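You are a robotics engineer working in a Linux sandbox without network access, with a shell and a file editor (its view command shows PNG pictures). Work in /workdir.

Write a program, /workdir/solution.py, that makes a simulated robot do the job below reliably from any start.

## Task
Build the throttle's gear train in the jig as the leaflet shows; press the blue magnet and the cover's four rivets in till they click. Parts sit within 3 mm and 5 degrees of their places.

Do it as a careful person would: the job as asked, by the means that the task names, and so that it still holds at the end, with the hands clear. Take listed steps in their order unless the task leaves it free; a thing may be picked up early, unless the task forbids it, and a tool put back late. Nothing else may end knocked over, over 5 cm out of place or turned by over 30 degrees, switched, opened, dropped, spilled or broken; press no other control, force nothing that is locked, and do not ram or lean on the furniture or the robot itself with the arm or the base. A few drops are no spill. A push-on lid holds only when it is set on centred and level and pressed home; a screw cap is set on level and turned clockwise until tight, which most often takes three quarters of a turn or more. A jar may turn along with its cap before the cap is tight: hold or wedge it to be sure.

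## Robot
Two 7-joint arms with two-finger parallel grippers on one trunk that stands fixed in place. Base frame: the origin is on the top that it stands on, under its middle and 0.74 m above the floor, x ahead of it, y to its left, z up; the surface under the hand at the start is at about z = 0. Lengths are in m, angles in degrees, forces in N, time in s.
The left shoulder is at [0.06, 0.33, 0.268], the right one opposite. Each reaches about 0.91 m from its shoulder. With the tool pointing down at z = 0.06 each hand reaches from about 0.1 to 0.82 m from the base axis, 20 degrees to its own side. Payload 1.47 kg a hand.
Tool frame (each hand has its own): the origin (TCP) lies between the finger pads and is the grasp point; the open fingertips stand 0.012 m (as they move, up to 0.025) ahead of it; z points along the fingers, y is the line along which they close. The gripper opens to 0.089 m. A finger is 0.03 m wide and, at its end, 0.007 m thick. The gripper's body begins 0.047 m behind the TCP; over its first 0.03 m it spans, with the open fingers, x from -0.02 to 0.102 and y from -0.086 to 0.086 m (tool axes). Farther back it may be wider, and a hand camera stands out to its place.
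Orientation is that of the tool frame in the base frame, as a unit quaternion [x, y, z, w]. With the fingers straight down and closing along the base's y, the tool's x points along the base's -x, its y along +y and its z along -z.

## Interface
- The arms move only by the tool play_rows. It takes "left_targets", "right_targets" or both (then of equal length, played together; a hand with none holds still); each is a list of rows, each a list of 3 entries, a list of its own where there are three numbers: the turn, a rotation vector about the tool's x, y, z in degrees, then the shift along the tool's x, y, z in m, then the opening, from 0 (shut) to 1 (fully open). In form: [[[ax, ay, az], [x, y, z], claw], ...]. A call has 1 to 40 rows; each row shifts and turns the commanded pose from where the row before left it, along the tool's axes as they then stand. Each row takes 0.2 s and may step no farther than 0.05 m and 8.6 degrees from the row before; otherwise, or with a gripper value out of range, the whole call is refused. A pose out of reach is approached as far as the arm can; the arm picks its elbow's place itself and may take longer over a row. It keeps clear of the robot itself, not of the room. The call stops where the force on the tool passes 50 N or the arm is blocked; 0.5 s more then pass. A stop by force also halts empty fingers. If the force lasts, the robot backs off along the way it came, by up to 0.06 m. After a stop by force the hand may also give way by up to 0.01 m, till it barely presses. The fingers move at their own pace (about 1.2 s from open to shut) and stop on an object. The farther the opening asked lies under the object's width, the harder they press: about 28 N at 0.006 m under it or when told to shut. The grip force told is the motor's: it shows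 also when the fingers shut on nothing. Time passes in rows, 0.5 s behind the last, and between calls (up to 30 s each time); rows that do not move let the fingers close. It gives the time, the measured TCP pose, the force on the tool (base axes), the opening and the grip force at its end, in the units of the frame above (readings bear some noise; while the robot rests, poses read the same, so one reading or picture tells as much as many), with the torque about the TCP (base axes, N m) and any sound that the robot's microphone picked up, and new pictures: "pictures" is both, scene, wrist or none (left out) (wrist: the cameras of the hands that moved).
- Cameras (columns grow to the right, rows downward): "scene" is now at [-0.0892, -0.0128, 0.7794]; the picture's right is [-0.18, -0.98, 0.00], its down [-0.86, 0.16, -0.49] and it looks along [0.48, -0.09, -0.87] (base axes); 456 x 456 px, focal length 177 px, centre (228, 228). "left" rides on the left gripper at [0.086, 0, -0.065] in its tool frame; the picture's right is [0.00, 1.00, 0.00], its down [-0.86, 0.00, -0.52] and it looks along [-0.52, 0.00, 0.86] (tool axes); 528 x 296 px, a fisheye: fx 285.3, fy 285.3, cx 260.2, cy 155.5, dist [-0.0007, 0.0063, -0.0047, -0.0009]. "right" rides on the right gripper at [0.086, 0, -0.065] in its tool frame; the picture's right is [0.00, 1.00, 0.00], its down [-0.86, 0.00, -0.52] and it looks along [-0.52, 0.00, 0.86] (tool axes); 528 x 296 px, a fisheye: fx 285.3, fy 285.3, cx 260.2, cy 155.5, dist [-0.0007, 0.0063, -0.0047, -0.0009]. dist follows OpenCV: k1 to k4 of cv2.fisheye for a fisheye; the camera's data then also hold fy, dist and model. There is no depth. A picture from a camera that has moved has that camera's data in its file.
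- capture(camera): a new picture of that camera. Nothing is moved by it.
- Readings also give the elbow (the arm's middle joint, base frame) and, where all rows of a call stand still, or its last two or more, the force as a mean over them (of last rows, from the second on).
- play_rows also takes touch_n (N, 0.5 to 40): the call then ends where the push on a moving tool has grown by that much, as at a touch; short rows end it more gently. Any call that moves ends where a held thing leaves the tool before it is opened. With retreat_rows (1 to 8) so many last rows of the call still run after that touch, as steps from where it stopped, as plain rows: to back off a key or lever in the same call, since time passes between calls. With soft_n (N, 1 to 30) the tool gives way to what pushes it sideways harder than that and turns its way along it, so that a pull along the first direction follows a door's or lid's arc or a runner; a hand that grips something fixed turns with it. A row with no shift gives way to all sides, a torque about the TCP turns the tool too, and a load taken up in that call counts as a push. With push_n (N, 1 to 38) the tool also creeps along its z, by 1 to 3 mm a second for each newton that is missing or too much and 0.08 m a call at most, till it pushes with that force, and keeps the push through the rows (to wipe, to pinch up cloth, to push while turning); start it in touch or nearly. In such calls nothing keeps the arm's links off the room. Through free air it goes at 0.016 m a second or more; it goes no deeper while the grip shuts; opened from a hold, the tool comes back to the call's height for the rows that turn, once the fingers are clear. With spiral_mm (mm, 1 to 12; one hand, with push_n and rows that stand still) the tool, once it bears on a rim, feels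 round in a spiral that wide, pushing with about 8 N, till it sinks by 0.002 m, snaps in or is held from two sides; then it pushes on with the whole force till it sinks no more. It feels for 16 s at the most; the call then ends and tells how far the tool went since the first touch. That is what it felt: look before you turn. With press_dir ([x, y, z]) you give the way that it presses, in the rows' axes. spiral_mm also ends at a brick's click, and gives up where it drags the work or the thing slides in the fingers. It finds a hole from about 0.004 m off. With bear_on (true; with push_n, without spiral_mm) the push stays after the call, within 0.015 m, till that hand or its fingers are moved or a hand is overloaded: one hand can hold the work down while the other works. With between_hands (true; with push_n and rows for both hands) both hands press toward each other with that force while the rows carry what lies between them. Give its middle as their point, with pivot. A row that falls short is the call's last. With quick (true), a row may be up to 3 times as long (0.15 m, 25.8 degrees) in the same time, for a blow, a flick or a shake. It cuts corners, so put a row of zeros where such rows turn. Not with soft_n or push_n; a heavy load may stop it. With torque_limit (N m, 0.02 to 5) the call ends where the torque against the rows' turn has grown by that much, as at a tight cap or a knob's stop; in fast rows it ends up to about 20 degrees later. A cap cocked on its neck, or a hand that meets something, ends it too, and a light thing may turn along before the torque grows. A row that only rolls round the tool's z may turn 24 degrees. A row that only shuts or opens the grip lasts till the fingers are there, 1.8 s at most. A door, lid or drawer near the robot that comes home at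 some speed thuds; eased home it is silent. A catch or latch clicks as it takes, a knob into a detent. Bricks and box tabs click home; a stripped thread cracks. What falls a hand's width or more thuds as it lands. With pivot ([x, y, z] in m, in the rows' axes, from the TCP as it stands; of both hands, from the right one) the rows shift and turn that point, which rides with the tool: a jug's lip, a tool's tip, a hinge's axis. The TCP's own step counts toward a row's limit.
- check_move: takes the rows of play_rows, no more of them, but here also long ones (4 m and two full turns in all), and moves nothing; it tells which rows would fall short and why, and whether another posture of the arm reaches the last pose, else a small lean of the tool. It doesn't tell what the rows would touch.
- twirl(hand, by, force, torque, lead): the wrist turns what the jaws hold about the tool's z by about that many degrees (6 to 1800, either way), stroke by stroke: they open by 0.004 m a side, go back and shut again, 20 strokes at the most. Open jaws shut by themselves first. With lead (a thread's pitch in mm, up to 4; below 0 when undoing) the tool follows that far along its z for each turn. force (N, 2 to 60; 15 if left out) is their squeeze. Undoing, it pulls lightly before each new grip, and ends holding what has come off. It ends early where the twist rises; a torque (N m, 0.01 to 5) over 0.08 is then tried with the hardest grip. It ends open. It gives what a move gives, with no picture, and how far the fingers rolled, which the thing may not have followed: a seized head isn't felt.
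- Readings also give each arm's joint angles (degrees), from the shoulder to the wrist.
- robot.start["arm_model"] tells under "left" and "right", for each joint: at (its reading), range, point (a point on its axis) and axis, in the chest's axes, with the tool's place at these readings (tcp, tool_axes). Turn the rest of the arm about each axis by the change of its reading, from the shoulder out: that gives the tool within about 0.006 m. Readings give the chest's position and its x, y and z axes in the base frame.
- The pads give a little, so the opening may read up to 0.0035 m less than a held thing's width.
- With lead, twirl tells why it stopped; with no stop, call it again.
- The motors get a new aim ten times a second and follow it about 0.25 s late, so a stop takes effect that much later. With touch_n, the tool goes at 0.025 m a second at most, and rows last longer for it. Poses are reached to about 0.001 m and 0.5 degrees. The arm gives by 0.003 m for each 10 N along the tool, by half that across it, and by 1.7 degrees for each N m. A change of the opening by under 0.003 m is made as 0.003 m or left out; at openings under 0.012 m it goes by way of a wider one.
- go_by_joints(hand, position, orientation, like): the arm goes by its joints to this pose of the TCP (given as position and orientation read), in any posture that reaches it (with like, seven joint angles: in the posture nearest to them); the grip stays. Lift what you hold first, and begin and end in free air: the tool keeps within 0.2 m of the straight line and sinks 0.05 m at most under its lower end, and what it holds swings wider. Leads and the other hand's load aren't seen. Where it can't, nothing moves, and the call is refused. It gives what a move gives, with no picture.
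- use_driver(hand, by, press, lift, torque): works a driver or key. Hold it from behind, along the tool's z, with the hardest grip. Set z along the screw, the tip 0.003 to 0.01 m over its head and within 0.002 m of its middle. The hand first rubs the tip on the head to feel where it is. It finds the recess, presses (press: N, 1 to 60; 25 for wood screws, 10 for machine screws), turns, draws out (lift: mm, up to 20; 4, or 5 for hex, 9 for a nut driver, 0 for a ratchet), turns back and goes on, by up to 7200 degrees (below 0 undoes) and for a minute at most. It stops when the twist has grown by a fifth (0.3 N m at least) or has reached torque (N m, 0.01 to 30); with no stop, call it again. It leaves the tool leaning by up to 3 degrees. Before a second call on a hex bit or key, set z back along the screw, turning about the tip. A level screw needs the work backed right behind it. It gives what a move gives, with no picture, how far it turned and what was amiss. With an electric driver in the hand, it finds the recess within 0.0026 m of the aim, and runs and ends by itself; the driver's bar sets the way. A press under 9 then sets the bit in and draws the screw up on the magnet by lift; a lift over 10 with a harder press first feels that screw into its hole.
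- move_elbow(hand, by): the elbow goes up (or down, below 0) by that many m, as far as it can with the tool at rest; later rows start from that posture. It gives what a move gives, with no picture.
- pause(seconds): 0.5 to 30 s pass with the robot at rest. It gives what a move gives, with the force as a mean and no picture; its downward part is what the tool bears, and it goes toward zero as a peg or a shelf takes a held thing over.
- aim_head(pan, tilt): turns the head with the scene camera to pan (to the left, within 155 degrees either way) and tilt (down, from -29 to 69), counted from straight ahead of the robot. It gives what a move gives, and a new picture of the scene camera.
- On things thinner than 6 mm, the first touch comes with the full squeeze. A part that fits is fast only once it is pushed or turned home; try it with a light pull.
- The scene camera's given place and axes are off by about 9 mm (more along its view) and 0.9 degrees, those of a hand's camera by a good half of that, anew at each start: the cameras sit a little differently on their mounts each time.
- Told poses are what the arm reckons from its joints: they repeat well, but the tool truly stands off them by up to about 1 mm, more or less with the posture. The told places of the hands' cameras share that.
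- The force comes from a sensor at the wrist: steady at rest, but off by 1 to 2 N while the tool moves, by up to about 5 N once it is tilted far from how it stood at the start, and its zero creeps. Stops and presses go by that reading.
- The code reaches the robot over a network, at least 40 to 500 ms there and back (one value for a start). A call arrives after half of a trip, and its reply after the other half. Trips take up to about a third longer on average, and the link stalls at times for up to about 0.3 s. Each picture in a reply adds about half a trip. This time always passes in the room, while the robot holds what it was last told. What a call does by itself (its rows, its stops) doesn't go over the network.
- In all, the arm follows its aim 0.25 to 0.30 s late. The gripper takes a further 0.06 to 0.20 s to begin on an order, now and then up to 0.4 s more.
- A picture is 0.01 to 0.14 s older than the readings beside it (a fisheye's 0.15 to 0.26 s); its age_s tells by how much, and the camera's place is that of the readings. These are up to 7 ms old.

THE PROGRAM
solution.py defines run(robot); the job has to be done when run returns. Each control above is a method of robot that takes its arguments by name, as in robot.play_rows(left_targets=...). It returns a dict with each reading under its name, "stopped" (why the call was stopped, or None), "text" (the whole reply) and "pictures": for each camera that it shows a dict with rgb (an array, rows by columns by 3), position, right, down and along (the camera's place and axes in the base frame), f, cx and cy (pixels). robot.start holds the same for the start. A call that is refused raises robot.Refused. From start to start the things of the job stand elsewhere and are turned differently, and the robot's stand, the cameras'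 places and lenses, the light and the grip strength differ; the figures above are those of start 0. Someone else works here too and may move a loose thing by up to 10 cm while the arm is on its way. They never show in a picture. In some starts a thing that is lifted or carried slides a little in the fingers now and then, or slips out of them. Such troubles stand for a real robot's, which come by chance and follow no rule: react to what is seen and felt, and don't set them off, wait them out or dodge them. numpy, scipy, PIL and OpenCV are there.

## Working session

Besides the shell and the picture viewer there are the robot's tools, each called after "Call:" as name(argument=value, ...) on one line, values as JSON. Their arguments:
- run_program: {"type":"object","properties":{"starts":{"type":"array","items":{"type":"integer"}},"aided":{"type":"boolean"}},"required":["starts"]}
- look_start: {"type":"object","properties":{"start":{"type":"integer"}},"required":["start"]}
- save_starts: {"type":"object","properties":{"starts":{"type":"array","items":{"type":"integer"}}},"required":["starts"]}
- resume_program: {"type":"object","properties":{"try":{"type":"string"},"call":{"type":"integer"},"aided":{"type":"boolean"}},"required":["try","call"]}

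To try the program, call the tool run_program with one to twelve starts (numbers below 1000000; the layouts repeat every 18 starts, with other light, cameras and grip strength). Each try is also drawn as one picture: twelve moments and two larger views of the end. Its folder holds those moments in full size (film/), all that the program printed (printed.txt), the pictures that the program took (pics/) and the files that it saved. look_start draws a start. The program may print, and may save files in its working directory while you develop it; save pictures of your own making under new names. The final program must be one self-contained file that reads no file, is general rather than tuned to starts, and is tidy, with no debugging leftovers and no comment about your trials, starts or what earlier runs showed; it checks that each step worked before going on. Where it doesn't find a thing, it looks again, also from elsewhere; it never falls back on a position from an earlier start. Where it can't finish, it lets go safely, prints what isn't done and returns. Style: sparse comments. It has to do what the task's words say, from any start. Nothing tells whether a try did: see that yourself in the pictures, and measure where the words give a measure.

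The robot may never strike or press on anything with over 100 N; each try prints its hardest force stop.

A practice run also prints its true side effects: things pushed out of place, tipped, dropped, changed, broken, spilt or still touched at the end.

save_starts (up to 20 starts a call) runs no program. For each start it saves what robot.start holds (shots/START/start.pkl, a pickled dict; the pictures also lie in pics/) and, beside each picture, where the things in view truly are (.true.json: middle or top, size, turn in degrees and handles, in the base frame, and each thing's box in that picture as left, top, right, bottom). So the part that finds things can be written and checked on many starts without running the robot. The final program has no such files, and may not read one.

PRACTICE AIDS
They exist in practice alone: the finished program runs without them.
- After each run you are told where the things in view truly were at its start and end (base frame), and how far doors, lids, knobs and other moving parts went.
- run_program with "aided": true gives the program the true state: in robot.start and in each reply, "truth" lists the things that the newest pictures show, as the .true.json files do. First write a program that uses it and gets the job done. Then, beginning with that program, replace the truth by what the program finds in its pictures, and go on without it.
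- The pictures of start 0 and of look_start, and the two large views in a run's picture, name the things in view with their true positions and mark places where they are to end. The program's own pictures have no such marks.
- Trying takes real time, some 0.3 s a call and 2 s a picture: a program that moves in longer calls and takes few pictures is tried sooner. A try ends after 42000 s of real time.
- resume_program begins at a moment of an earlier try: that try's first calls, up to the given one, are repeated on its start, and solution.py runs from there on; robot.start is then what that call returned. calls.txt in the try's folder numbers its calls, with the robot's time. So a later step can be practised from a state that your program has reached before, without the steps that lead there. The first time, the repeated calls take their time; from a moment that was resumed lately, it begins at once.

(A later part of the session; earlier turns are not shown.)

```bash
cd /workdir && cat src/d_parts.py src/e_vision.py
```

```text
# ---------------------------------------------------------------- the loose parts

# Round parts from the foot up, as they stand when fitted: (z0, z1, radius, colour) in mm.
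PROFILES = {
    'motor': [(0, 2, 14.5, 'grey'), (2, 7, 14.5, 'black'), (7, 50, 14.5, 'grey'), (50, 64, 5.5, 'brass')],
    'axle': [(0, 46, 3, 'grey')],
    'spring': [(0, 12, 15.3, 'brass')],
    'gear': [(0, 7.5, 28, 'orange'), (7.5, 16, 9.7, 'orange')],
    'magnet': [(0, 13, 9.8, 'blue')],
    'idler': [(0, 12, 6.9, 'white'), (12, 18.3, 20, 'white'), (18.3, 27, 7.2, 'white')],
    'rivet': [(0, 16, 2.9, 'red'), (16, 26, 7, 'red')],
}
BORES = {'spring': (12.9, 12.9), 'gear': (4, 4), 'magnet': (4, 6.5), 'idler': (3.4, 3.4)}
# Tilts at which a round part can lie on the bench, the usual one first.
RESTS = {'motor': (0, 90, 180), 'axle': (90, 0), 'spring': (0, 90), 'gear': (0, 180, 155), 'magnet': (0, 180, 90),
         'idler': (0, 42, 180, 147), 'rivet': (90, 76, 110, 180)}
PLAIN = ('white', 'grey', 'black')
EAR_TOP, COVER_TOP, PLUG_TOP, PLUG_Y = 25.5, 47, 69, 26
COVER = (egg(0, COVER_TOP, 36, 27) + [prism(0, PLUG_Y, COVER_TOP, PLUG_TOP, 9.5, 17)]
         + [prism(0, y, 22, EAR_TOP, abs(x), 0, 8.2) for x, y in POSTS[:2]])
HOLDER = [prism(40, 312.6, 0, 20, 25, 50), prism(40, 312.6, 0, 3, 25, 67)] + [prism(40, y, 3, 6, r=4) for y in (254, 371)]
RACK = [prism(-80, -202, 0, 20, 20, 78), prism(-80, -202, 0, 3, 20, 94)] + [prism(-80, y, 3, 6, r=4) for y in (-115, -289)]
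AXLE_STAND, HOLDER_TOP = mm(41, 347.5, 6), 20
# Where each part goes, and the height of its foot as it first meets the jig, as it is let go and when it is home.
SEATS = {'motor': ([(0, MOTOR_Y)], FLOOR, 44, 42), 'axle': ([(0, AXLE_Y)], BOSS_TOP, 72, 72),
         'spring': ([(0, 0)], SHAFT_TOP, 78, 78), 'gear': ([(0, 0)], SHAFT_TOP, 90, 90),
         'magnet': ([(0, 0)], SHAFT_TOP, 107, 106), 'idler': ([(0, AXLE_Y)], 118, 86, 86),
         'cover': ([(0, 0)], 119, 78, 78), 'rivet': (POSTS, 103.5, 97.5, 89)}
SNAPS = ('magnet', 'rivet')
LEAFLET_SLOPE = Pose(mm(-94, 0, 0), turn([0, 1, 0], 29.3))
LEAFLET = placed(LEAFLET_SLOPE, [prism(38, y, 0, 303, 40, 43) for y in range(-172, 173, 86)])
BENCH = (-400, 430, -620, 690)


def circle(x, y, z, r, n=20):
    return ring(mm(x, y, z), r * MM / np.cos(np.pi / n) ** 0.6, n)[0]


def oblong(x, y, z, hx, hy):
    return mm(*[(x + i * hx, y + j * hy, z) for i in (-1, 1) for j in (-1, 1)])


class Part:
    """A part of round profile; its frame lies in the middle of its foot."""

    pose = grasp = last_seen = None
    fitted = racked = dropped = sought = False
    failures = decoys = ()

    def __init__(self, name):
        self.name, self.profile = name, PROFILES[name]
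        self.height = self.profile[-1][1]
        self.middle = mm(0, 0, self.height / 2)
        self.colours = list(dict.fromkeys(section[3] for section in reversed(self.profile)))
        self.shape = [prism(0, 0, z0, z1, r=r) for z0, z1, r, _ in self.profile]
        self.rims = [(circle(0, 0, z0, r), circle(0, 0, z1, r)) for z0, z1, r, _ in self.profile]

    @property
    def missing(self):
        return self.pose is None and self.grasp is None

    def lose(self, near):
        self.pose = self.grasp = None
        self.fitted = self.racked = self.sought = False
        self.last_seen = near

    def prisms(self):
        return placed(self.pose, self.shape)

    def outline(self):
        return np.vstack([rim for pair in self.rims for rim in pair])

    def lowest(self, pose):
        sine = np.hypot(*pose.axis[:2])
        return pose.p[2] + MM * min(z * pose.axis[2] - r * sine for z0, z1, r, _ in self.profile for z in (z0, z1))

    def rests(self):
        poses = [Pose(R=turn(UP, yaw) @ turn([0, 1, 0], tilt)) for tilt in RESTS[self.name]
                 for yaw in (range(0, 360, 24) if tilt % 180 else [0])]
        return [pose.moved(-UP * self.lowest(pose)) for pose in poses]

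    def usual(self, pose):
        return abs(angle(pose.axis, UP) - RESTS[self.name][0]) < 3

    def faces(self, eye, up):
        """Convex patches (points, colour, amount) as seen from the eye, the hindmost first."""
        level, out = eye[2] / MM, []
        outward, sight = unit(self.rims[0][0] * [1, 1, 0]), unit(eye - self.middle)
        lit = (outward @ sight > 0) & ((2 * (outward @ sight)[:, None] * outward - sight) @ up > -0.25)
        for (z0, z1, _, colour), rims in sorted(zip(self.profile, self.rims),
                                                key=lambda s: -abs(level - (s[0][0] + s[0][1]) / 2)):
            out.append((np.vstack(rims), colour, {'grey': 0.35, 'white': 0.4}.get(colour, 1)))
            if colour in PLAIN and lit.sum() > 1:
                out.append((np.vstack([rim[lit] for rim in rims]), colour, 1))
            if not z0 < level < z1:
                out.append((rims[int(level > z0)], colour, 1))
        if self.name in BORES and not 0 < level < self.height:
            ends = [circle(0, 0, z, r) for z, r in zip((0, self.height), BORES[self.name])]
            out.append((np.vstack(ends), 'through', 0) if self.name == 'spring' else (ends[int(level > 0)], None, 0))
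        return out


class Cover(Part):
    """Its frame lies over the shaft, level with its lower edge."""

    def __init__(self):
        self.name, self.profile, self.colours = 'cover', None, ['black', 'white']
        self.height, self.middle, self.shape = PLUG_TOP, mm(0, PLUG_Y, 30), COVER
        self.rims = [np.vstack([circle(0, y, z, r, 32) for z in (0, COVER_TOP) for y, r in ((0, 36), (MOTOR_Y, 27))]),
                     np.vstack([oblong(0, PLUG_Y, z, 9.5, 17) for z in (COVER_TOP, PLUG_TOP)])]
        self.ears = [np.vstack([circle(f * x, y, z, 8.2, 14) for f in (0.6, 1) for z in (22, EAR_TOP)]) for x, y in POSTS]

    def outline(self):
        return np.vstack([self.rims[0][::2], self.rims[1]] + [ear[28::2] for ear in self.ears])

    def lowest(self, pose):
        return (pose @ self.outline())[:, 2].min()

    def rests(self):
        return [flat(0, 0, yaw) for yaw in range(0, 360, 15)]

    def usual(self, pose):
        return True

    def faces(self, eye, up):
        holes = [np.vstack([circle(x, y, z, 3.6, 12) for z in (22, EAR_TOP)]) for x, y in POSTS]
        return ([(ear, 'black', 1) for ear in self.ears] + [(hole, 'through', 0) for hole in holes]
                + [(self.rims[0], 'black', 1), (oblong(0, -13.9, COVER_TOP, 9.5, 14.4), 'white', 0.85),
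                   (self.rims[1], 'black', 1)])


# ---------------------------------------------------------------- seeing the parts

def ramp(x, middle, span):
    return np.clip(0.5 + (x - middle) / span, 0, 1).astype(np.float32)


def shades(view):
    """For each colour of the job, how much each pixel shows it; the mat sets the white balance."""
    if view.shades is None:
        r, g, b = view.rgb.astype(np.float32).transpose(2, 0, 1)
        mat = (b > 1.3 * r) & (g > 1.1 * r) & (b > g) & (b < 1.7 * g) & (g > 25)
        gain = [48, 76, 96] / np.median(view.rgb[mat], 0) if mat.mean() > 0.03 else 1
        colour = cv2.GaussianBlur((view.rgb * gain).astype(np.float32), (0, 0), 0.6)
        r, g, b = colour.transpose(2, 0, 1)
        warmth = (r - b) / (r + b + 20)
        core = cv2.GaussianBlur(colour * np.maximum(r - b, 0.1)[..., None] ** 2, (0, 0), 1.3)
        hue = (core[..., 1] - core[..., 2]) / np.maximum(core[..., 0] - core[..., 2], 1e-6)
        neutral = ramp(warmth, -0.15, 0.16) * (1 - ramp(warmth, 0.15, 0.15))
        view.shades = {
            'red': ramp(warmth, 0.25, 0.4) * (hue < 0.13),
            'orange': ramp(warmth, 0.3, 0.4) * ramp(r, 60, 40) * (hue >= 0.13) * (hue < 0.54),
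            'brass': ramp((r + g - 2 * b) / (r + g + 2 * b + 60), 0.11, 0.12) * ramp(b, 115, -30) * (hue >= 0.54),
            'blue': ramp((b - 1.2 * g - 0.3 * r) / (b + 25), 0.1, 0.22),
            'white': ramp(np.minimum(r, b), 105, 70) * neutral,
            'grey': neutral * ramp(g, 40, 24),
            'black': ramp(75 - b - 1.5 * np.abs(b - r), 5, 36),
            'mat': 1 - ramp(warmth, -0.13, 0.14),
        }
    return view.shades


def fill(image, uv, value, scale=1):
    corners = np.rint(((np.clip(uv, -3000, 3000) + 0.5) * scale - 0.5) * 16).astype(np.int32)
    cv2.fillConvexPoly(image, cv2.convexHull(corners), value, cv2.LINE_8, 4)


def silhouette(view, prisms, grow=0.0):
    """The pixels that the prisms cover."""
    mask = np.zeros(view.grey.shape, np.uint8)
    around = np.round(ring((0, 0, 0), 1, 16)[1], 9)
    for frame, size in prisms:
        rim = np.sign(around) * size[:3] + around * (size[3] + grow)
        points = frame @ np.vstack([rim + UP * f * (size[2] + grow) for f in np.linspace(-1, 1, 5)])
        ahead = unit(points - view.eye) @ view.told.axis > 0.05
        if ahead.sum() > 2:
            fill(mask, view.project(points[ahead]), 1)
    return mask > 0


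def finger_mask(view):
    near = silhouette(view, placed(view.tool, finger_prisms(view.width)), 3 * MM)
    dark = cv2.dilate((shades(view)['black'] > 0.5).astype(np.uint8), np.ones((3, 3))) > 0
    return near & dark


class Sighting:
    """The piece of a picture around a part, to be compared with drawings of that part."""

    def __init__(self, view, part, pose, solids, margin=8 * MM):
        self.view, self.part = view, part
        outline = pose @ part.outline()
        uv = view.project(outline)
        self.pixel = norm(outline.mean(0) - view.eye) / view.focal[0]
        self.low = np.clip(uv.min(0) - margin / self.pixel - 3, 0, view.size - 4).astype(int)
        high = np.clip(uv.max(0) + margin / self.pixel + 4, self.low + 4, view.size).astype(int)
        box = np.s_[self.low[1]:high[1], self.low[0]:high[0]]
        self.seen = np.dstack([shades(view)[colour][box] for colour in part.colours])
        probes = 0.85 * outline + 0.15 * outline.mean(0)
        middle = unit(outline.mean(0) - view.eye)
        solids = [(frame, size) for frame, size in solids
                  if norm(np.cross(frame.p - view.eye, middle)) < norm(size[:3]) + size[3] + 0.12]
        front = [solid for solid in solids if hidden([solid], view.eye, probes[::3]).any()]
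        covered = silhouette(view, front, MM)[box]
        if part.lowest(pose) > 8 * MM and covered.any():
            near = outline[~hidden(placed(pose, part.shape), view.eye, outline)]
            pixels = np.argwhere(covered)[:, ::-1] + self.low
            depth = np.linalg.norm(near - view.eye, axis=1)[cKDTree(view.project(near)).query(pixels)[1]]
            covered[covered] = hidden(front, view.eye, view.eye + view.rays(pixels) * (depth[:, None] - 2 * MM))
        weight = 1.0 - (covered | finger_mask(view)[box])
        behind = silhouette(view, solids, 1.5 * MM)[box]
        self.weight = np.dstack([weight * (1 - 0.8 * behind * (colour in PLAIN)) for colour in part.colours])
        self.weight = self.weight.astype(np.float32)
        self.scale = 4 if weight.size < 6000 else 3 if weight.size < 20000 else 2
        self.share = float(view.inside(uv).mean() * self.mean(self.weight[..., :1], self.draw(pose).max(2, keepdims=True)))

    @staticmethod
    def mean(values, weights):
        return (values * weights).sum() / (weights.sum() + 1e-6)

    def draw(self, pose):
        h, w, n = self.seen.shape
        image = np.zeros((h * self.scale, w * self.scale, n), np.uint8)
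        faces = self.part.faces(pose.inv() @ self.view.eye, pose.R[2])
        uv = self.view.project(pose @ np.vstack([face[0] for face in faces])) - self.low
        for (_, colour, amount), corners in zip(faces, np.split(uv, np.cumsum([len(face[0]) for face in faces]))):
            if colour == 'through':
                ends = [cv2.convexHull(end.astype(np.float32)) for end in np.split(corners, 2)]
                area, corners = cv2.intersectConvexConvex(*ends)
                if area <= 0:
                    continue
            fill(image, corners.reshape(-1, 2), [255 * amount * (c == colour) for c in self.part.colours], self.scale)
        return cv2.resize(image, (w, h), interpolation=cv2.INTER_AREA).reshape(h, w, n) / np.float32(255)

    def residual(self, pose, blur):
        stride = max(1, int(blur * 1.3))
        return cv2.GaussianBlur((self.draw(pose) - self.seen) * self.weight, (0, 0), blur)[::stride, ::stride].ravel()

    def likeness(self, pose):
        """Overlap and total of drawing and picture near the part."""
        drawn = cv2.GaussianBlur(self.draw(pose), (0, 0), 0.8).reshape(self.seen.shape)
        near = cv2.dilate((drawn.max(2) > 0.1).astype(np.uint8), np.ones((3, 3)), iterations=int(3 * MM / self.pixel) + 1)
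        w = self.weight ** 2 * near[..., None]
        return np.array([2 * (w * drawn * self.seen).sum(), (w * (drawn ** 2 + self.seen ** 2)).sum() + 4])

    def slide(self, pose, reach):
        """The pose shifted along the bench to where it matches best, and that match."""
        drawn, w = self.draw(pose), self.weight ** 2
        k = int(reach / self.pixel) + 1

        def correlate(a, b):
            return cv2.matchTemplate(cv2.copyMakeBorder(a, k, k, k, k, cv2.BORDER_CONSTANT), b, cv2.TM_CCORR)

        score = 2 * correlate(w * self.seen, drawn) - correlate(w, drawn ** 2)
        row, column = np.unravel_index(score.argmax(), score.shape)
        middle = pose @ self.part.middle
        shift = self.view.on_level(self.view.project(middle) + [column - k, row - k], middle[2]) - middle
        return float(score.max()), pose.moved(shift)


def likeness(sightings, pose):
    overlap, total = sum(s.likeness(pose) for s in sightings)
    return overlap / total


def fit(sightings, vary, spreads, blurs=(2.0, 0.9)):
    """The best pose of the family vary(x), where x is in mm or degrees and expected within spreads."""
    x, prior = np.zeros(len(spreads)), 1 / np.array(spreads, float)
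    for blur in blurs:
        def residual(x):
            pose = vary(x)
            return np.concatenate([s.residual(pose, blur) for s in sightings] + [x * prior])

        r = residual(x)
        for _ in range(7):
            J = np.stack([(residual(x + d) - residual(x - d)) / 0.8 for d in 0.4 * np.eye(len(x))], 1)
            step = np.linalg.solve(J.T @ J, -J.T @ r)
            trials = [(residual(x + f * step), x + f * step) for f in (2.2, 1, 0.4)]
            better, moved = min(trials, key=lambda trial: trial[0] @ trial[0])
            if better @ better >= r @ r:
                break
            r, x, change = better, moved, np.abs(moved - x).max()
            if change < 0.05 * blur:
                break
    return vary(x)


def nudged(part, pose, x, y, yaw=0.0, tilt=0.0, lift=0.0):
    """The pose shifted, turned and tipped about the part's middle, at the same height over the bench."""
    across = np.cross(UP, pose.axis) if abs(pose.axis[2]) < 0.999 else pose.R[:, 1]
    new = pose.turned(turn(UP, yaw) @ turn(across, tilt), pose @ part.middle)
    return new.moved(mm(x, y, lift) + UP * (part.lowest(pose) - part.lowest(new)))


def shifted(part, pose, x):
    return pose.turned(Rot.from_rotvec(x[3:], degrees=True).as_matrix(), pose @ part.middle).moved(x[:3] * MM)


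def locate(part, views, spot, solids, reach=0.012, floor=0.0):
    """Fits the part to the pictures near a spot; gives the likeness and the pose."""
    guesses = [pose.moved((spot - pose @ part.middle) * [1, 1, 0] + UP * floor) for pose in part.rests()]
    sightings = [Sighting(view, part, guesses[0], solids, reach + 0.5 * norm(part.middle)) for view in views]
    first = max(sightings, key=lambda s: s.share / s.pixel)
    if first.share < 0.1:
        return 0.0, guesses[0]
    eyes = [view.eye - spot for view, s in zip(views, sightings) if s.share > 0.3]
    stereo = any(angle(a, b) > 18 for a in eyes for b in eyes)
    starts = []
    for _, pose in sorted((first.slide(pose, reach) for pose in guesses), key=lambda pair: -pair[0]):
        alike = [p for p in starts if abs(p.axis[2] - pose.axis[2]) < 0.01]
        if len(alike) < 2 and all(p.angle_to(pose) > 60 for p in alike):
            starts.append(pose)
    rests = [fit(sightings, lambda x: nudged(part, pose, *x), [30, 30, 60], (2.0,)) for pose in starts]
    rests.sort(key=lambda pose: (1 - likeness(sightings, pose)) * (0.75 if part.usual(pose) else 1))
    sightings = [Sighting(view, part, rests[0], solids) for view in views]
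    best = fit(sightings, lambda x: nudged(part, rests[0], *x), [30, 30, 60], (0.9,))
    score = likeness(sightings, best)
    if score > 0.4 and stereo:
        bar = (1 - score) * (0.65 if part.usual(best) and not floor else 1)
        for pose in rests[:1 if score > 0.96 or not part.profile else 5]:
            free = fit(sightings, lambda x: shifted(part, pose, x), [30] * 6)
            odd = part.lowest(free) > 2.5 * MM or angle(free.axis, best.axis) > 7
            if odd and part.lowest(free) > -2 * MM and 1 - likeness(sightings, free) < bar:
                best, score = free, likeness(sightings, free)
                bar = 1 - score
    return score, best
```

```bash
cd /workdir && cat src/f_survey.py src/g_grips.py
```

```text
# ---------------------------------------------------------------- finding the parts

SURVEY = [(-130, 290), (90, 330), (100, 60), (-140, -20), (70, -270), (-130, -280)]
WIDER = [(-20, 450), (-20, -450), (-250, 130), (-250, -130), (150, -100), (-20, 170), (-20, -130),
         (220, 400), (220, -400), (-250, 450), (-250, -450)]
# The colour that gives a part away, the height of that patch and its area, in mm.
SIGNS = {'motor': ('brass', 58, 110), 'axle': ('grey', 3, 200), 'spring': ('brass', 6, 350),
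         'gear': ('orange', 8, 2400), 'magnet': ('blue', 7, 250), 'idler': ('white', 16, 1200),
         'cover': ('black', 35, 7500), 'rivet': ('red', 7, 240)}


def find_leaflet(cell):
    """The leaflet's stand, by its lower edge and its corners against the mat."""
    maps = [(view, (1 - 2 * shades(view)['mat']) * ~finger_mask(view) * ~silhouette(view, cell.fixtures['jig']))
            for view in cell.views]
    terms = []
    for length in (0.012, 0.06, 0.13):
        for ys, weight in ((np.arange(-200, 201, 10), 1), ([-205, -195, 195, 205], 0.5), ([-230, -220, 220, 230], -0.5)):
            terms.append((maps, LEAFLET_SLOPE @ np.array([[0, y * MM, length] for y in ys]), weight))
    terms.append((maps, mm(*[(x, y, 0) for x in (-100, -108) for y in range(-200, 201, 10)]), -1.5))
    score, pose = match(terms, cell.jig @ flat(0.28, 0), (0.12, 0.25), 0.005, range(-24, 25, 2))
    if score < 4:
        raise Trouble('the leaflet was not found')
    return pose


def on_bench(cell, point):
    x, y, _ = (cell.jig.inv() @ point) / MM
    return BENCH[0] < x < BENCH[1] and BENCH[2] < y < BENCH[3] and point[0] > -0.03


def patches(cell, view, part):
    """Where the part's colour shows and no known thing accounts for it."""
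    colour, height, area = SIGNS[part.name]
    mask = shades(view)[colour] > (0.3 if colour == 'brass' else 0.5)
    kin = [p for other in cell.parts if other.pose is not None and other is not part
           and (colour in other.colours or colour in PLAIN) for p in other.prisms()]
    if colour in PLAIN:
        kin += MAST + cell.bases() + cell.fixtures['jig'] + cell.fixtures['racks'] + cell.fixtures['leaflet']
    mask &= ~silhouette(view, kin, 3 * MM) & ~finger_mask(view)
    joined = cv2.dilate(mask.astype(np.uint8), np.ones((3, 3)), iterations=2 * (colour == 'brass'))
    n, labels, stats, centres = cv2.connectedComponentsWithStats(joined)
    sizes, out = np.bincount(labels[mask], minlength=n), []
    supports = cell.supports()
    for size, uv in zip(sizes[1:], centres[1:]):
        if size <= 5:
            continue
        ray = view.on_level(uv, np.arange(130, -1, -2)[:, None] * MM)
        floors = [0.0] + list(ray[distance(supports, ray) < 0, 2][:1])
        for floor in floors:
            point = view.on_level(uv, floor + height * MM)
            ratio = size * (norm(point - view.eye) / view.focal[0] / MM) ** 2 / area
            if 0.15 < ratio < 3 and angle(view.eye - point, UP) < 58 and on_bench(cell, point):
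                if not hidden(cell.fixtures['leaflet'], view.eye, point[None])[0]:
                    out.append((point, min(ratio, 1 / ratio)))
    return out


def best_views(cell, views, spot, part, count=3):
    """The nearest pictures that show the spot well."""
    around, ranked = ring(spot, 0.01, 6)[0], []
    for view in views:
        if view.inside(view.project(spot), 12):
            seen = cell.sight(view, around, view.width, [part]).mean()
            if seen > 0.3:
                ranked.append((norm(view.eye - spot) * (2 - seen) * (1 + angle(view.eye - spot, UP) / 90), view))
    return [view for _, view in sorted(ranked, key=lambda pair: pair[0])[:count]]


def search(cell, part, views):
    """Looks for the part in pictures already taken."""
    groups = []
    for view in views:
        for point, weight in patches(cell, view, part):
            group = next((g for g in groups if norm(g[0] - point) < 0.015 + 0.3 * norm(part.middle)), None)
            if group is None:
                groups.append([point, weight])
            else:
                group[:] = (group[0] * group[1] + point * weight) / (group[1] + weight), group[1] + weight
    found = []
    for spot, _ in sorted(groups, key=lambda g: -g[1])[:5]:
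        good = best_views(cell, views, spot, part)
        if good:
            floor = max(0.0, round(spot[2] - SIGNS[part.name][1] * MM, 3))
            score, pose = locate(part, good, spot, cell.solids([part]), 0.012 + 0.6 * norm(part.middle), floor)
            found.append((score - 0.25 * sum(norm(pose @ part.middle - p) < 0.02 for p in part.decoys), pose))
            if found[-1][0] > 0.85:
                break
    score, pose = max(found, key=lambda pair: pair[0], default=(0, None))
    if score > 0.55:
        part.pose = pose


def review(cell, view):
    """Follows a loose part that has been shoved, and forgets the place of one that is gone."""
    for part in cell.parts:
        if part.pose is None or part.fitted or part.racked:
            continue
        middle, reach = part.pose @ part.middle, np.abs(part.outline()[:, 0]).max()
        if norm(middle - view.eye) < 0.45 and angle(view.eye - middle, UP) < 55:
            sighting = Sighting(view, part, part.pose, cell.solids([part]), reach + 3 * MM)
            if sighting.share > 0.6 and view.inside(view.project(middle), 20):
                pose = sighting.slide(part.pose, reach)[1]
                score = likeness([sighting], pose)
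                if score < 0.35:
                    print(f'the {part.name} is no longer where it was')
                    part.lose(middle)
                elif score > 0.7 and norm(pose.p - part.pose.p) > 8 * MM:
                    note('shoved', part.name, round(score, 2), np.round((pose.p - part.pose.p) / MM), versus(cell, part, pose))
                    part.pose = pose


def seek(cell, spots, wanted):
    """Looks at one spot after the other till the wanted parts are found."""
    for spot in spots:
        if not any(part.missing for part in wanted):
            break
        try:
            review(cell, cell.look_at(spot, 0.38, (0, 15, 30), avoid=[view.eye for view in cell.views]))
        except Trouble:
            continue
        for part in cell.parts:
            if part.missing:
                search(cell, part, cell.views)
    for part in wanted:
        part.sought = True


def find_lost(cell, needed):
    """Looks once for each part that has gone missing, and again for the one that is needed now."""
    needed.sought = False
    for part in cell.parts:
        if part.missing and not part.sought:
            near = [part.last_seen * [1, 1, 0] + mm(x, y, 0) for x, y in ((0, 0), (0, 0), (-90, 0), (90, 0))
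                    if part.last_seen is not None]
            cell.views = []
            seek(cell, near + [cell.jig @ mm(x, y, 0) for x, y in SURVEY + WIDER], [part])
    if needed.missing:
        needed.decoys = ()
        raise Trouble(f'the {needed.name} is nowhere to be seen')


def survey(cell):
    cell.fixtures['racks'] = placed(cell.jig, HOLDER + RACK)
    cell.parts = [Cover()] + [Part(name) for name in ['gear', 'idler', 'magnet', 'spring', 'motor', 'axle'] + 4 * ['rivet']]
    axle = cell.part('axle')
    axle.pose, axle.racked = cell.jig @ Pose(AXLE_STAND), True
    for x, y in SURVEY:
        try:
            cell.look_at(cell.jig @ mm(x, y, 0), 0.41, (0, 15))
        except Trouble as trouble:
            print('survey:', trouble)
    cell.fixtures['leaflet'] = placed(find_leaflet(cell), LEAFLET)
    for part in cell.parts:
        if part.pose is None:
            search(cell, part, cell.views)
    seek(cell, [cell.jig @ mm(x, y, 0) for x, y in WIDER + SURVEY], cell.parts)
    cell.unseen = []
# ---------------------------------------------------------------- choosing a grip

# Sections of a part's profile that the fingers may hold, with a cost for each.
HOLDS = {'motor': {2: 0}, 'axle': {0: 0}, 'spring': {0: 0}, 'gear': {1: 0, 0: 6}, 'magnet': {0: 0},
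         'idler': {2: 0, 1: 6, 0: 6}, 'rivet': {1: 0, 0: 6}}
# Tilts at which a part may be put down to be taken anew, the best first.
LAYS = {'motor': (0, 90), 'axle': (90, 0), 'spring': (0,), 'gear': (0, 25, 45), 'magnet': (0, 90),
        'idler': (0, 42, 60, 75), 'rivet': (90,), 'cover': (0,)}
SPINS = range(0, 360, 15)
HOVER = 0.045


class Grip:
    """The tool's pose in the part's frame, and the turns about the part's axis at which to try it."""

    def __init__(self, tool, width, cost, spins):
        self.tool, self.width, self.cost, self.spins = tool, width, cost, spins
        self.name = (round(width / MM), round(angle(tool.axis, -UP) / 15))


def levelled(pose):
    """The same pose of a round part, spun so that its y is level."""
    y = unit(np.cross(UP, pose.axis)) if abs(pose.axis[2]) < 0.9999 else pose.R[:, 1]
    return Pose(pose.p, np.array([np.cross(y, pose.axis), y, pose.axis]).T)


def side_grip(part, section, pitch, pose):
    """The best place for the pads on a section, clear of the part's wider sections and the bench."""
    z0, z1, radius, _ = part.profile[section]
    R, width = tool_axes(0, pitch), 2 * radius * MM
    depths = (4, 7) if radius > 5 else (1.6, 4, 7)
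    z, across, depth = (v.ravel() for v in np.meshgrid(np.arange(z0 + 1, z1, 0.5), np.arange(-13, 13.1), depths))
    tips = (np.outer(z, UP) - np.outer(across, R[:, 0]) + np.outer(depth, R[:, 2]))
    line = np.outer(np.arange(z0 + 0.25, z1, 0.5), UP)
    touch = []
    for error in np.array([-1, 1]) * (0.5 + 0.8 * abs(pose.axis[2])):
        on_pad = (line + [error, 0, 0] - tips[:, None]) @ R
        touch.append(0.5 * ((np.abs(on_pad[..., 0]) < 14.5) & (on_pad[..., 2] < -0.3) & (on_pad[..., 2] > -30)).sum(1))
    touch = np.minimum(*touch)
    edge = np.array([(x, y * radius, -back) for x in np.linspace(-15, 15, 11) for y in (-1, 1) for back in (0, 8, 20)])
    points = (tips[:, None] + edge @ R.T) * MM
    broader = [solid for solid, other in zip(part.shape, part.profile) if other[2] > radius + 1]
    room = np.minimum(distance(broader, points), (pose @ points)[..., 2]).min(1)
    want = min(z1 - z0 - 1, 9 if part.name != 'axle' else 21)
    score = np.minimum(touch, want) + 0.12 * points[..., 2].min(1) / MM - 0.02 * np.abs(across)
    score += 0.6 * np.minimum(room / MM, 2)
    score[(room < 0.9 * MM) | (touch < min(0.45 * want, 4))] = -np.inf
    best = score.argmax()
    if np.isfinite(score[best]):
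        return Pose(tips[best] * MM - R[:, 2] * tip_reach(width), R), width, 4 * max(0, 1 - touch[best] / want)


def grips(part, lying):
    """The ways to hold the part when it lies like that, the best first."""
    out = []
    if not part.profile:
        for yaw, width, cost in ((0, 34, 0.7), (90, 19, 0), (180, 34, 0.7), (270, 19, 0)):
            for pitch in (0, -15, 15, -30, 30):
                R = tool_axes(yaw, pitch)
                tool = Pose(mm(0, PLUG_Y, 54 + abs(pitch) / 7) - R[:, 2] * tip_reach(width * MM), R)
                out.append(Grip(tool, width * MM, cost + abs(pitch) / 9, [0]))
        return sorted(out, key=lambda grip: grip.cost)
    upright = abs(lying.axis[2]) > 0.985
    for section, cost in HOLDS[part.name].items():
        for pitch in range(-165, 181, 15):
            for side in (0,) if upright else (0, 180):
                pose = lying @ flat(0, 0, side)
                slant = angle(pose.R @ tool_axes(0, pitch)[:, 2], -UP)
                found = side_grip(part, section, pitch, pose) if slant < 78 else None
                if found:
                    spins = SPINS if upright else [side + k for k in (0, -20, 20, -45, 45, -70, 70)]
                    awkward = (slant / 50) ** 2 + (min(abs(pitch), 90) / 50) ** 2 + 1.2 * (pitch != 0)
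                    out.append(Grip(*found[:2], cost + found[2] + awkward, spins))
    if abs(lying.axis[2]) < 0.45:
        width = part.height * MM
        for side in (1, -1):
            R = Rot.align_vectors([side * UP, lying.R.T @ -UP], [[0, 1, 0], UP], [100, 1])[0].as_matrix()
            for across in (0, -11, 11):
                tip = part.middle + R @ mm(across, 0, min(5, max(s[2] for s in part.profile) - 1.5))
                out.append(Grip(Pose(tip - R[:, 2] * tip_reach(width), R), width, 14 + abs(across) / 10, [0]))
    return sorted(out, key=lambda grip: grip.cost)


def wider(width, margin):
    return min(max(width + 2 * margin * MM, 0.013), FULL_OPEN)


def stations(cell, part, tools, width, options, rises, costs, arms, without=(), least=1.2 * MM):
    """For each arm the best of these tool poses that it can come down to: (cost, index, posture, opening)."""
    keep, openings, extra = [], [], []
    left = [k for k, tool in enumerate(tools) if tool.axis[2] < 0.05]
    for k, opening in enumerate(options):
        room = np.full(len(left), 0.02)
        for rise, size in [(0, opening), (0, width + MM)] + [(rise, opening) for rise in rises]:
            free = np.flatnonzero(room > least)
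            if len(free):
                poses = [tools[left[i]].moved(UP * rise) for i in free]
                room[free] = np.minimum(room[free], cell.hand_room(poses, size, [part, *without]))
        for i, gap in zip(left, room):
            if gap > least:
                keep.append(i)
                openings.append(opening)
                extra.append(costs[i] + 0.6 * k + 3 * max(0, 1 - gap / (5 * MM)) ** 2 + 4 * (tools[i].axis[2] > -0.2))
        left = [i for i, gap in zip(left, room) if gap < 3 * MM]
    best = {}
    for arm in arms if keep else ():
        for cost, k, q in cell.ranked(arm, [tools[i] for i in keep], extra)[:4]:
            high, strain = arm.chain.solve([tools[keep[k]].moved(UP * rises[-1])], [q], 16)
            if np.isfinite(strain[0]) and cell.arm_room(arm, high, cell.parking(cell.other(arm)))[0] > 0:
                best[arm] = (cost + 0.3 * strain[0], keep[k], high[0], openings[k])
                break
    return best


class Plan:
    def __init__(self, cost, arm, grip, source, spin, posture, opening):
        self.cost, self.arm, self.grip, self.source = cost, arm, grip, source
        self.spin, self.posture, self.opening = spin, posture, opening


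def plan_move(cell, part, sources, targets, rise, without=(), most=np.inf):
    """The best arm and grip to bring the part from a source to a target; both are (pose, cost)."""
    best = None
    for grip in grips(part, sources[0][0]):
        if grip.cost > min(best.cost - 0.8 if best else np.inf, most):
            break
        options = [(pose, spin, cost) for pose, cost in sources for spin in grip.spins[:max(1, 24 // len(sources))]]
        tools = [pose @ flat(0, 0, spin) @ grip.tool for pose, spin, _ in options]
        costs = [8 * tool.R[2, 1] ** 2 + option[2] for tool, option in zip(tools, options)]
        picks = stations(cell, part, tools, grip.width, [wider(grip.width, 6), wider(grip.width, 2.5)],
                         (0.012, 0.028, HOVER), costs, cell.arms.values(), without)
        if picks:
            for arm, (cost, *_) in put_stations(cell, part, grip.tool, grip.width, targets, rise, picks, without).items():
                pick_cost, k, posture, opening = picks[arm]
                cost += grip.cost + pick_cost + 2 * part.failures.count((arm.hand, grip.name))
                if best is None or cost < best.cost:
                    best = Plan(cost, arm, grip, *options[k][:2], posture, opening)
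    return best


def put_stations(cell, part, tool, width, targets, rise, arms, without=(), least=1.2 * MM):
    return stations(cell, part, [pose @ tool for pose, _ in targets], width, [wider(width, 2.5)], (rise / 3, rise),
                    [cost for _, cost in targets], arms, without, least)


def free_places(cell, part, tilt, count=7):
    """Poses at that tilt on free spots of the bench, with costs that favour room and the middle."""
    spots = plane_grid(flat(0.33, 0, 0, 0.005), 0.18, 0.45, 0.03).reshape(-1, 3)
    spots = spots[[on_bench(cell, spot) for spot in spots]]
    room = np.minimum(*[distance(cell.solids([part]) + cell.bases(), spots + UP * z, reach=0.2) for z in (0, 0.06)])
    room -= np.linalg.norm(part.outline() - part.middle, axis=1).max()
    costs = 3 * np.maximum(0, 1 - room / 0.07) ** 2 + 100 * (room < 0.012) + (spots[:, 1] / 0.3) ** 2
    costs += (np.maximum(0, 0.22 - spots[:, 0]) / 0.08) ** 2
    out = []
    for _ in range(count):
        k = costs.argmin()
        for yaw in range(0, 360, 30):
            pose = Pose(R=turn(UP, yaw) @ turn([0, 1, 0], tilt))
            out.append((pose.moved((spots[k] - pose @ part.middle) * [1, 1, 0] - UP * part.lowest(pose)), costs[k]))
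        costs = costs + 100 * (np.linalg.norm(spots - spots[k], axis=1) < 0.07)
    return [(pose, cost) for pose, cost in out if cost < 100]
```

```bash
cd /workdir && cat src/h_handling.py src/i_job.py
```

```text
# ---------------------------------------------------------------- taking and putting

def see_racked(axle, view, near, reach):
    """Finds the dark gap between the axle and its holder; a hole that is dark all through is empty."""
    out = ring((0, 0, 0), 1, 32)[1]
    front = out[out @ unit((view.eye - near) * [1, 1, 0]) > -0.2]
    spots = plane_grid(flat(*near[:2], z=HOLDER_TOP * MM), reach, reach, 0.25 * MM).reshape(-1, 1, 3)
    inner, gap, outer = (view.sample(view.light, spots + front * r * MM).mean(1) for r in (1.2, 3.4, 5.2))
    score = 0.3 * inner + 0.7 * outer - gap
    k = score.argmax()
    note('racked', round(score[k], 2), round(inner[k] - outer[k], 2), versus(CELL[0], axle, flat(*spots[k, 0, :2], z=AXLE_STAND[2])))
    if score[k] > 0.12 and inner[k] > outer[k] - 0.9:
        axle.pose, axle.racked = flat(*spots[k, 0, :2], z=AXLE_STAND[2]), True
    elif axle.racked:
        axle.lose(near)


def inspect(cell, part):
    """Measures a loose part from close by and from two sides."""
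    for _ in range(3):
        if part.name == 'axle' and (part.racked or part.missing):
            stand = cell.jig @ AXLE_STAND
            see_racked(part, cell.look_at(stand + UP * 0.014, 0.17, (31, 22, 40), without=[part]), stand, 0.011)
        find_lost(cell, part)
        if part.racked:
            return
        spot, away = part.pose @ part.middle, 0.17 if part.profile else 0.22
        views = [cell.look_at(spot, away, (0, 20, 35), without=[part])]
        views.append(cell.look_at(spot, away, (40, 25, 52, 10), avoid=[views[0].eye], without=[part]))
        solids, floor = cell.solids([part]), part.lowest(part.pose)
        score, pose = locate(part, views, spot, solids, floor=floor * (distance(cell.supports(), spot[None])[0] < 0.03 and floor > 8 * MM))
        sightings = [Sighting(view, part, pose, solids) for view in views]
        score = min([score] + [likeness([s], pose) for s in sightings if s.share > 0.4])
        note('inspect', part.name, round(score, 2), versus(cell, part, pose))
        if score > 0.55:
            part.pose = levelled(pose) if part.profile else pose
            review(cell, views[-1])
            if not any(other.missing and not other.sought for other in cell.parts) and not part.missing:
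                return
        else:
            part.lose(spot)
            part.decoys += (spot,)
    raise Trouble(f'the {part.name} could not be measured')


def holds(arm):
    return arm.held is not None and abs(arm.width - arm.held.width) < 2.8 * MM


def check_hold(arm):
    if not holds(arm):
        raise Trouble(f'the {arm.held.name} is not between the fingers')


def see_held(cell, arm, view):
    """Measures how far the part has slid between the pads, mostly along the ways that were down."""
    part, grasp = arm.held, arm.held.grasp
    pads = UP * (tip_reach(arm.width) - 4 * MM)
    ways = unit(np.array([part.down, view.tool.R.T @ -UP]) * [1, 0, 1])
    tipped = angle(*ways) > 25
    ways[1] *= tipped

    def vary(x):
        return view.tool @ grasp.turned(turn([0, 1, 0], x[2] * tipped), pads).moved(x[:2] @ ways * MM)

    sightings = [Sighting(view, part, view.tool @ grasp, cell.solids(), 0.016)]
    start = max((k * way for k in (0, 3, 6, 10) for way in np.eye(3)[:2]),
                key=lambda x: likeness(sightings, vary(x)) - 0.003 * sum(x))
    pose = fit(sightings, lambda x: vary(start + x), [3, 3, 1])
    new, score = view.tool.inv() @ pose, likeness(sightings, pose)
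    shift = new @ part.middle - grasp @ part.middle
    note('held', view.name, part.name, round(score, 2), round(sightings[0].share, 2), np.round(shift / MM, 1), round(new.angle_to(grasp), 1), 'TRUE', slid(cell, arm))
    if part.name != 'axle' and score > 0.7 and (tipped or norm(shift) > 2 * MM):
        part.grasp = new


def see_loose(cell, part, view, spreads):
    """Checks that the part still lies where it was measured, and measures it anew from the hand's posture."""
    sighting, rough = Sighting(view, part, part.pose, cell.solids([part]), 0.012), part.pose
    pose = fit([sighting], lambda x: nudged(part, rough, *x), spreads)
    score = likeness([sighting], pose)
    note('hover', part.name, round(score, 2), round(sighting.share, 2), np.round((pose.p - rough.p) / MM, 2), versus(cell, part, pose))
    if sighting.share > 0.3:
        if score < 0.5:
            part.lose(rough @ part.middle)
        else:
            part.pose = pose


def lift(cell, arm, straight):
    """Lifts what the hand has taken, aslant where something hangs over it."""
    start, best = arm.aim, (-np.inf, None)
    for side in [np.zeros(3)] + ([] if straight else list(ring((0, 0, 0), 0.045, 12)[0])):
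        shifts = np.linspace(UP * 0.01, side + UP * HOVER, 6)
        room = cell.tool_room(arm, [start.moved(shift) for shift in shifts])
        score = 2 * min(room[1:].min(), 4 * MM) + min(room[-1], 8 * MM) + 2 * MM * (not side.any())
        if score > best[0]:
            q, strain = arm.chain.solve([start.moved(shifts[-1])], [arm.joints], 16)
            if not side.any() or np.isfinite(strain[0]) and cell.arm_room(arm, q)[0] > 0:
                best = (score, side)
    if best[1].any():
        note('aslant', np.round(best[1] / MM))
        arm.line(start.moved(UP * 0.01), 0.005)
    arm.line(start.moved(best[1] + UP * HOVER), 0.01)


def take(cell, part, plan):
    arm, grip, spot = plan.arm, plan.grip, part.pose @ part.middle
    part.failures += ((arm.hand, grip.name),)
    if abs(arm.width - plan.opening) > 2 * MM:
        arm.grip(plan.opening)
    cell.travel(arm, plan.posture)
    if part.racked:
        see_racked(part, cell.look(arm), spot, 0.005)
    else:
        see_loose(cell, part, cell.look(arm), [1.5, 1.5, 1])
    if part.missing:
        part.failures = part.failures[:-1]
        raise Trouble(f'the {part.name} is no longer where it was')
    source = part.pose @ flat(0, 0, plan.spin)
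    tool = source @ grip.tool
    arm.settle(tool.moved(UP * 0.035), MM)
    if arm.line(tool, 0.004, touch_n=6)['stopped']:
        raise Trouble('the fingers met something')
    arm.settle(tool, 0.9 * MM if grip.width > 0.01 else 0.4 * MM, 2)
    arm.grip(max(0.0, grip.width - 8 * MM))
    grasp = arm.pose.inv() @ source
    part.grasp = Pose(grasp.p * [1, 0, 1] + grip.tool.inv().p * [0, 1, 0], grip.tool.R.T)
    arm.held, part.pose, part.width, part.down = part, None, grip.width, tool.R.T @ -UP
    check_hold(arm)
    see_gripped(cell, arm)
    lift(cell, arm, part.racked)
    part.racked = False
    check_hold(arm)
    part.failures = part.failures[:-1]


def see_gripped(cell, arm):
    """Measures where along the pads the part lies; one that is far off is left where it is."""
    part, view = arm.held, cell.look(arm)
    believed = view.tool @ part.grasp
    along = unit(np.cross(view.tool.R[:, 1], UP))
    sightings = [Sighting(view, part, believed, cell.solids(), 0.018)]
    start = max(range(-15, 16, 3), key=lambda x: likeness(sightings, believed.moved(along * x * MM)) - 0.003 * abs(x))
    pose = fit(sightings, lambda x: believed.moved(along * (start + x[0]) * MM), [30])
    off, score = (pose.p - believed.p) @ along, likeness(sightings, pose)
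    note('gripped', view.name, part.name, round(score, 2), round(sightings[0].share, 2), np.round(view.tool.R.T @ along * off / MM, 1), 'TRUE', slid(cell, arm))
    if part.name != 'axle' and score > 0.7 and abs(off) > 2.5 * MM:
        part.grasp = view.tool.inv() @ pose
        if abs(off) > 5 * MM:
            let_go(arm, wider(part.width, 4), HOVER)
            raise Trouble(f'the {part.name} was not gripped as meant')


def see_jig(cell, arm, view):
    """The jig's pose as this picture has it, which cancels the arm's own error in this posture."""
    fitted = [part for part in cell.parts if part.fitted]
    screens = [solid for part in fitted for solid in part.prisms()]
    screens += placed(view.tool, [(frame, size + mm(2, 2, 2, 0)) for frame, size in finger_prisms(view.width)])
    if arm.held:
        screens += placed(view.tool @ arm.held.grasp, arm.held.shape)
    holes = JIG_HOLES[:6 - min(len(fitted), 2)]

    def vary(x):
        return arm.jig @ flat(x[0] * MM, x[1] * MM, x[3], x[2] * MM)

    def residuals(x):
        return np.r_[((view.project(vary(x) @ points) - uv) * normal).sum(1) * 0.6, x / [2, 2, 0.7, 0.4]]

    x = np.zeros(4)
    for reach in (5, 2):
        points, uv, normal = hole_edges(view, vary(x), holes, reach, lambda p: ~hidden(screens, view.eye, p))
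        if len(points) < 20:
            return arm.jig
        x = least_squares(residuals, x, loss='soft_l1', f_scale=0.3).x
    note('jig', len(points), np.round(x, 2), round(float(np.median(np.abs(residuals(x)))) / 0.6, 2))
    return vary(x)


def seats(cell, part, jig):
    """The poses in which the part may be let go in the jig, and the height of the way down to them."""
    spots, entry, release, _ = SEATS[part.name]
    taken = [other.seat for other in cell.parts if other.name == part.name and other.fitted]
    return ([(jig @ Pose(mm(*spot, release)) @ flat(0, 0, spin), 0) for spot in spots if spot not in taken
             for spin in (SPINS if part.profile else [0])], (entry - release + 14) * MM)


def carry(cell, arm, targets, rise):
    """Brings the held part over the best of the targets; gives that target and the opening for letting go."""
    part = arm.held
    found = put_stations(cell, part, part.grasp.inv(), part.width, targets, rise, [arm], least=-1.5 * MM)
    if not found:
        raise Trouble(f'the {part.name} cannot be put down in this grip')
    _, k, posture, opening = found[arm]
    cell.travel(arm, posture)
    check_hold(arm)
    return targets[k][0], opening


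def let_go(arm, opening, rise):
    part = arm.held
    part.pose, part.grasp, arm.held = arm.pose @ part.grasp, None, None
    arm.grip(opening)
    arm.line(arm.aim.moved(UP * rise), 0.01)


def insert(cell, arm):
    """Lowers the held part into its place in the jig, feeling for the way in where it bears on a rim."""
    part = arm.held
    spots, entry, release, home = SEATS[part.name]
    seat, opening = carry(cell, arm, *seats(cell, part, arm.jig))
    seat = arm.jig.inv() @ seat

    def tool_at(height):
        return jig @ seat.moved(mm(0, 0, height - release)) @ part.grasp.inv()

    def foot():
        return (jig.inv() @ (arm.pose @ part.grasp.p))[2] / MM

    for _ in range(2):
        view = cell.look(arm)
        jig = see_jig(cell, arm, view) if part.name != 'rivet' else arm.jig
        see_held(cell, arm, view)
        arm.settle(tool_at(entry + (5 if part.name != 'axle' else 12)))
        clicks = cell.clicks
        arm.line(tool_at(release if release > home + 1 else home - 6), 0.0015, touch_n=4)
        note('down', part.name, np.round((jig.inv() @ (arm.pose @ part.grasp.p) - seat.p) / MM, 1))
        for _ in range(2):
            check_hold(arm)
            before = foot()
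            if before > release + 2:
                arm.play([arm.row()] * 3, push_n=8, spiral_mm=5, press_dir=(arm.pose.R.T @ -UP).tolist())
                arm.aim = arm.pose
                note('spiral', part.name, np.round((jig.inv() @ (arm.pose @ part.grasp.p) - seat.p) / MM, 1))
            if entry - 5 > before > foot() - 1 > before - 2:
                break
        cell.look(arm); note('in', 'TRUE', slid(cell, arm))
        check_hold(arm)
        if foot() < max(release + 2.5, entry - 5):
            break
        arm.line(arm.aim.moved(UP * (entry + 14 - foot()) * MM), 0.005)
    else:
        raise Trouble(f'the {part.name} did not go in')
    let_go(arm, opening, HOVER)
    part.seat = min(spots, key=lambda spot: norm(mm(*spot) - seat.p[:2]))
    part.hand, part.clicked = arm.hand, cell.clicks > clicks
    part.pose, part.fitted = jig @ seat.moved(mm(0, 0, home - release)), True
    see_seated(cell, part, cell.look(arm))


def see_seated(cell, part, view):
    """Checks in the picture that the part is down in its place."""
    home = part.pose
    sightings = [Sighting(view, part, home, cell.solids([part]), 0.014)]
    pose = fit(sightings, lambda x: home.moved(UP * x[0] * MM), [30])
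    high, score = (pose.p - home.p)[2], likeness(sightings, pose)
    note('seated', part.name, round(score, 2), round(sightings[0].share, 2), round(high / MM, 1), truth_in_jig(cell, part.name))


def lay(cell, arm, targets):
    """Puts the held part down on the bench."""
    part = arm.held
    target, opening = carry(cell, arm, targets, HOVER)
    see_held(cell, arm, cell.look(arm))
    tool = target @ part.grasp.inv()
    arm.settle(tool.moved(UP * 0.015), MM)
    arm.line(tool.moved(-UP * 0.002), 0.002, touch_n=4)
    let_go(arm, opening, HOVER)


def press(cell, part):
    """Feels that the part stands in its place; a snap fit is pushed on, harder step by step till it clicks."""
    top = part.pose @ mm(0, 0, part.height) + cell.jig.R @ mm(np.sign(part.seat[0]), 0, 0)
    tools = [Pose(top + UP * (tip_reach(0) + MM), tool_axes(heading(cell.jig.R[:, 0]) + yaw)) for yaw in SPINS]
    found = stations(cell, part, tools, 0.0, [0.0], (0.02, 0.04), np.zeros(len(tools)), cell.arms.values(), least=2.5 * MM)
    if not found:
        raise Trouble(f'the {part.name} cannot be reached to press it')
    arm = min(found, key=lambda arm: found[arm][0] + (arm.hand != part.hand))
    _, k, posture, _ = found[arm]
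    arm.grip(0)
    cell.travel(arm, posture)
    arm.settle(tools[k].moved(UP * 0.018), MM)
    rest, clicks = arm.force, cell.clicks
    arm.line(tools[k].moved(-UP * 0.006), 0.0015, touch_n=4)
    high = (arm.pose.p - tools[k].p)[2] + MM
    note('press touch', np.round((arm.pose.p - tools[k].p) / MM + UP, 1))
    there = -3 * MM < high < 12 * MM
    for _ in range(20 if there and part.name in SNAPS else 0):
        push = arm.force - rest
        if cell.clicks > clicks or push[2] > (10 if part.clicked else 44) or norm(arm.force) > 46:
            break
        if arm.line(arm.aim.moved(MM * (push * [0.3, 0.3, 0] - 2.5 * UP)))['stopped']:
            break
    note('press end', np.round((arm.pose.p - tools[k].p) / MM + UP, 1), arm.force - rest, cell.clicks - clicks)
    arm.line(tools[k].moved(UP * 0.04), 0.01)
    cell.look(arm); note('pressed', truth_in_jig(cell, part.name))
    part.clicked |= cell.clicks > clicks
    if not there:
        part.lose(top)
        raise Trouble(f'the {part.name} is not standing in its place')
    if part.name in SNAPS and not part.clicked:
        raise Trouble(f'the {part.name} did not click')
# ---------------------------------------------------------------- the job

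ORDER = ['motor', 'axle', 'spring', 'gear', 'magnet', 'idler', 'cover'] + 4 * ['rivet']


def spun(part, pose):
    return [(pose @ flat(0, 0, spin), 0) for spin in (SPINS if part.profile else [0])]


def lying_over(cell, part):
    """The loose parts that would be swept along if this one were lifted."""
    sweep = np.vstack([part.pose @ (f * part.outline()) + UP * z for f in (1, 0.7) for z in (0.004, 0.01, 0.02)])
    return [other for other in cell.parts if other is not part and not other.fitted and other.pose is not None
            and (other.pose @ other.middle)[2] > (part.pose @ part.middle)[2] + 2 * MM
            and distance(other.prisms(), sweep).min() < 0]


def lay_anew(cell, part):
    """Moves a part to a free spot of the bench where it can be taken as its seat demands."""
    for tilt in LAYS[part.name]:
        places = free_places(cell, part, tilt)
        for _ in range(4):
            onward = places and plan_move(cell, part, places, *seats(cell, part, cell.jig), most=5.9)
            if not onward and tilt == LAYS[part.name][0]:
                break
            targets = spun(part, onward.source) if onward else places
            plan = targets and plan_move(cell, part, [(part.pose, 0)], targets, HOVER)
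            if plan:
                note('relay', part.name, tilt, plan.arm.hand, plan.grip.name, round(plan.cost, 1), onward and (np.round(onward.source.p, 2), round(onward.cost, 1)))
                take(cell, part, plan)
                lay(cell, plan.arm, targets)
                return True
            if not onward:
                break
            places = [place for place in places if norm(place[0].p - onward.source.p) > 0.03]
    return False


def fetch(cell, part):
    """Takes the part in a grip that suits its seat, or does a step toward that; gives the arm that holds it."""
    inspect(cell, part)
    blockers = lying_over(cell, part)
    if not blockers:
        plan = plan_move(cell, part, [(part.pose, 0)], *seats(cell, part, cell.jig), most=5.9)
        if plan:
            note('plan', plan.arm.hand, plan.grip.name, round(plan.cost, 1), np.round(plan.grip.tool.p / MM, 1), round(plan.opening / MM))
            take(cell, part, plan)
            return plan.arm
        if lay_anew(cell, part):
            return None
        near = [other for other in cell.parts if other is not part and not other.fitted and not other.missing]
        blockers = sorted(near, key=lambda other: norm(other.pose.p - part.pose.p))[:1]
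    for other in blockers:
        inspect(cell, other)
        if lay_anew(cell, other):
            return None
    raise Trouble(f'no grip was found for the {part.name}')


def recover(cell):
    """Brings the hands clear after a trouble, and gives up a part that has left the fingers."""
    for arm in cell.arms.values():
        arm.aim = arm.pose
        if arm.held and not holds(arm):
            part, arm.held = arm.held, None
            part.lose(arm.pose @ part.grasp @ part.middle)
            part.dropped = True
            arm.grip(min(FULL_OPEN, arm.width + 0.012))
        if cell.hand_room([arm.pose], arm.width)[0] < 0.02 or arm.held:
            arm.line(arm.aim.moved(UP * HOVER), 0.01)


def fit_part(cell, name):
    part = cell.part(name)
    for attempt in range(8):
        save_state(cell, name)
        try:
            arm = next((arm for arm in cell.arms.values() if arm.held), None)
            if arm:
                lay(cell, arm, [(pose, cost + 20 * k) for k, tilt in enumerate(LAYS[arm.held.name])
                                for pose, cost in free_places(cell, arm.held, tilt)])
            if not part.fitted:
                arm = fetch(cell, part)
                if arm:
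                    insert(cell, arm)
            if part.fitted:
                if name in SNAPS or name == 'axle':
                    press(cell, part)
                return
        except Trouble as trouble:
            print(f'{name}: {trouble}')
            recover(cell)
    raise Trouble(f'the {name} is not in its place')


def run(robot):
    cell = Cell(robot)
    locate_station(cell)
    for arm in cell.arms.values():
        calibrate_hand(cell, arm)
    survey(cell)
    for name in ORDER:
        fit_part(cell, name)
    for arm in cell.arms.values():
        cell.park(arm)
```

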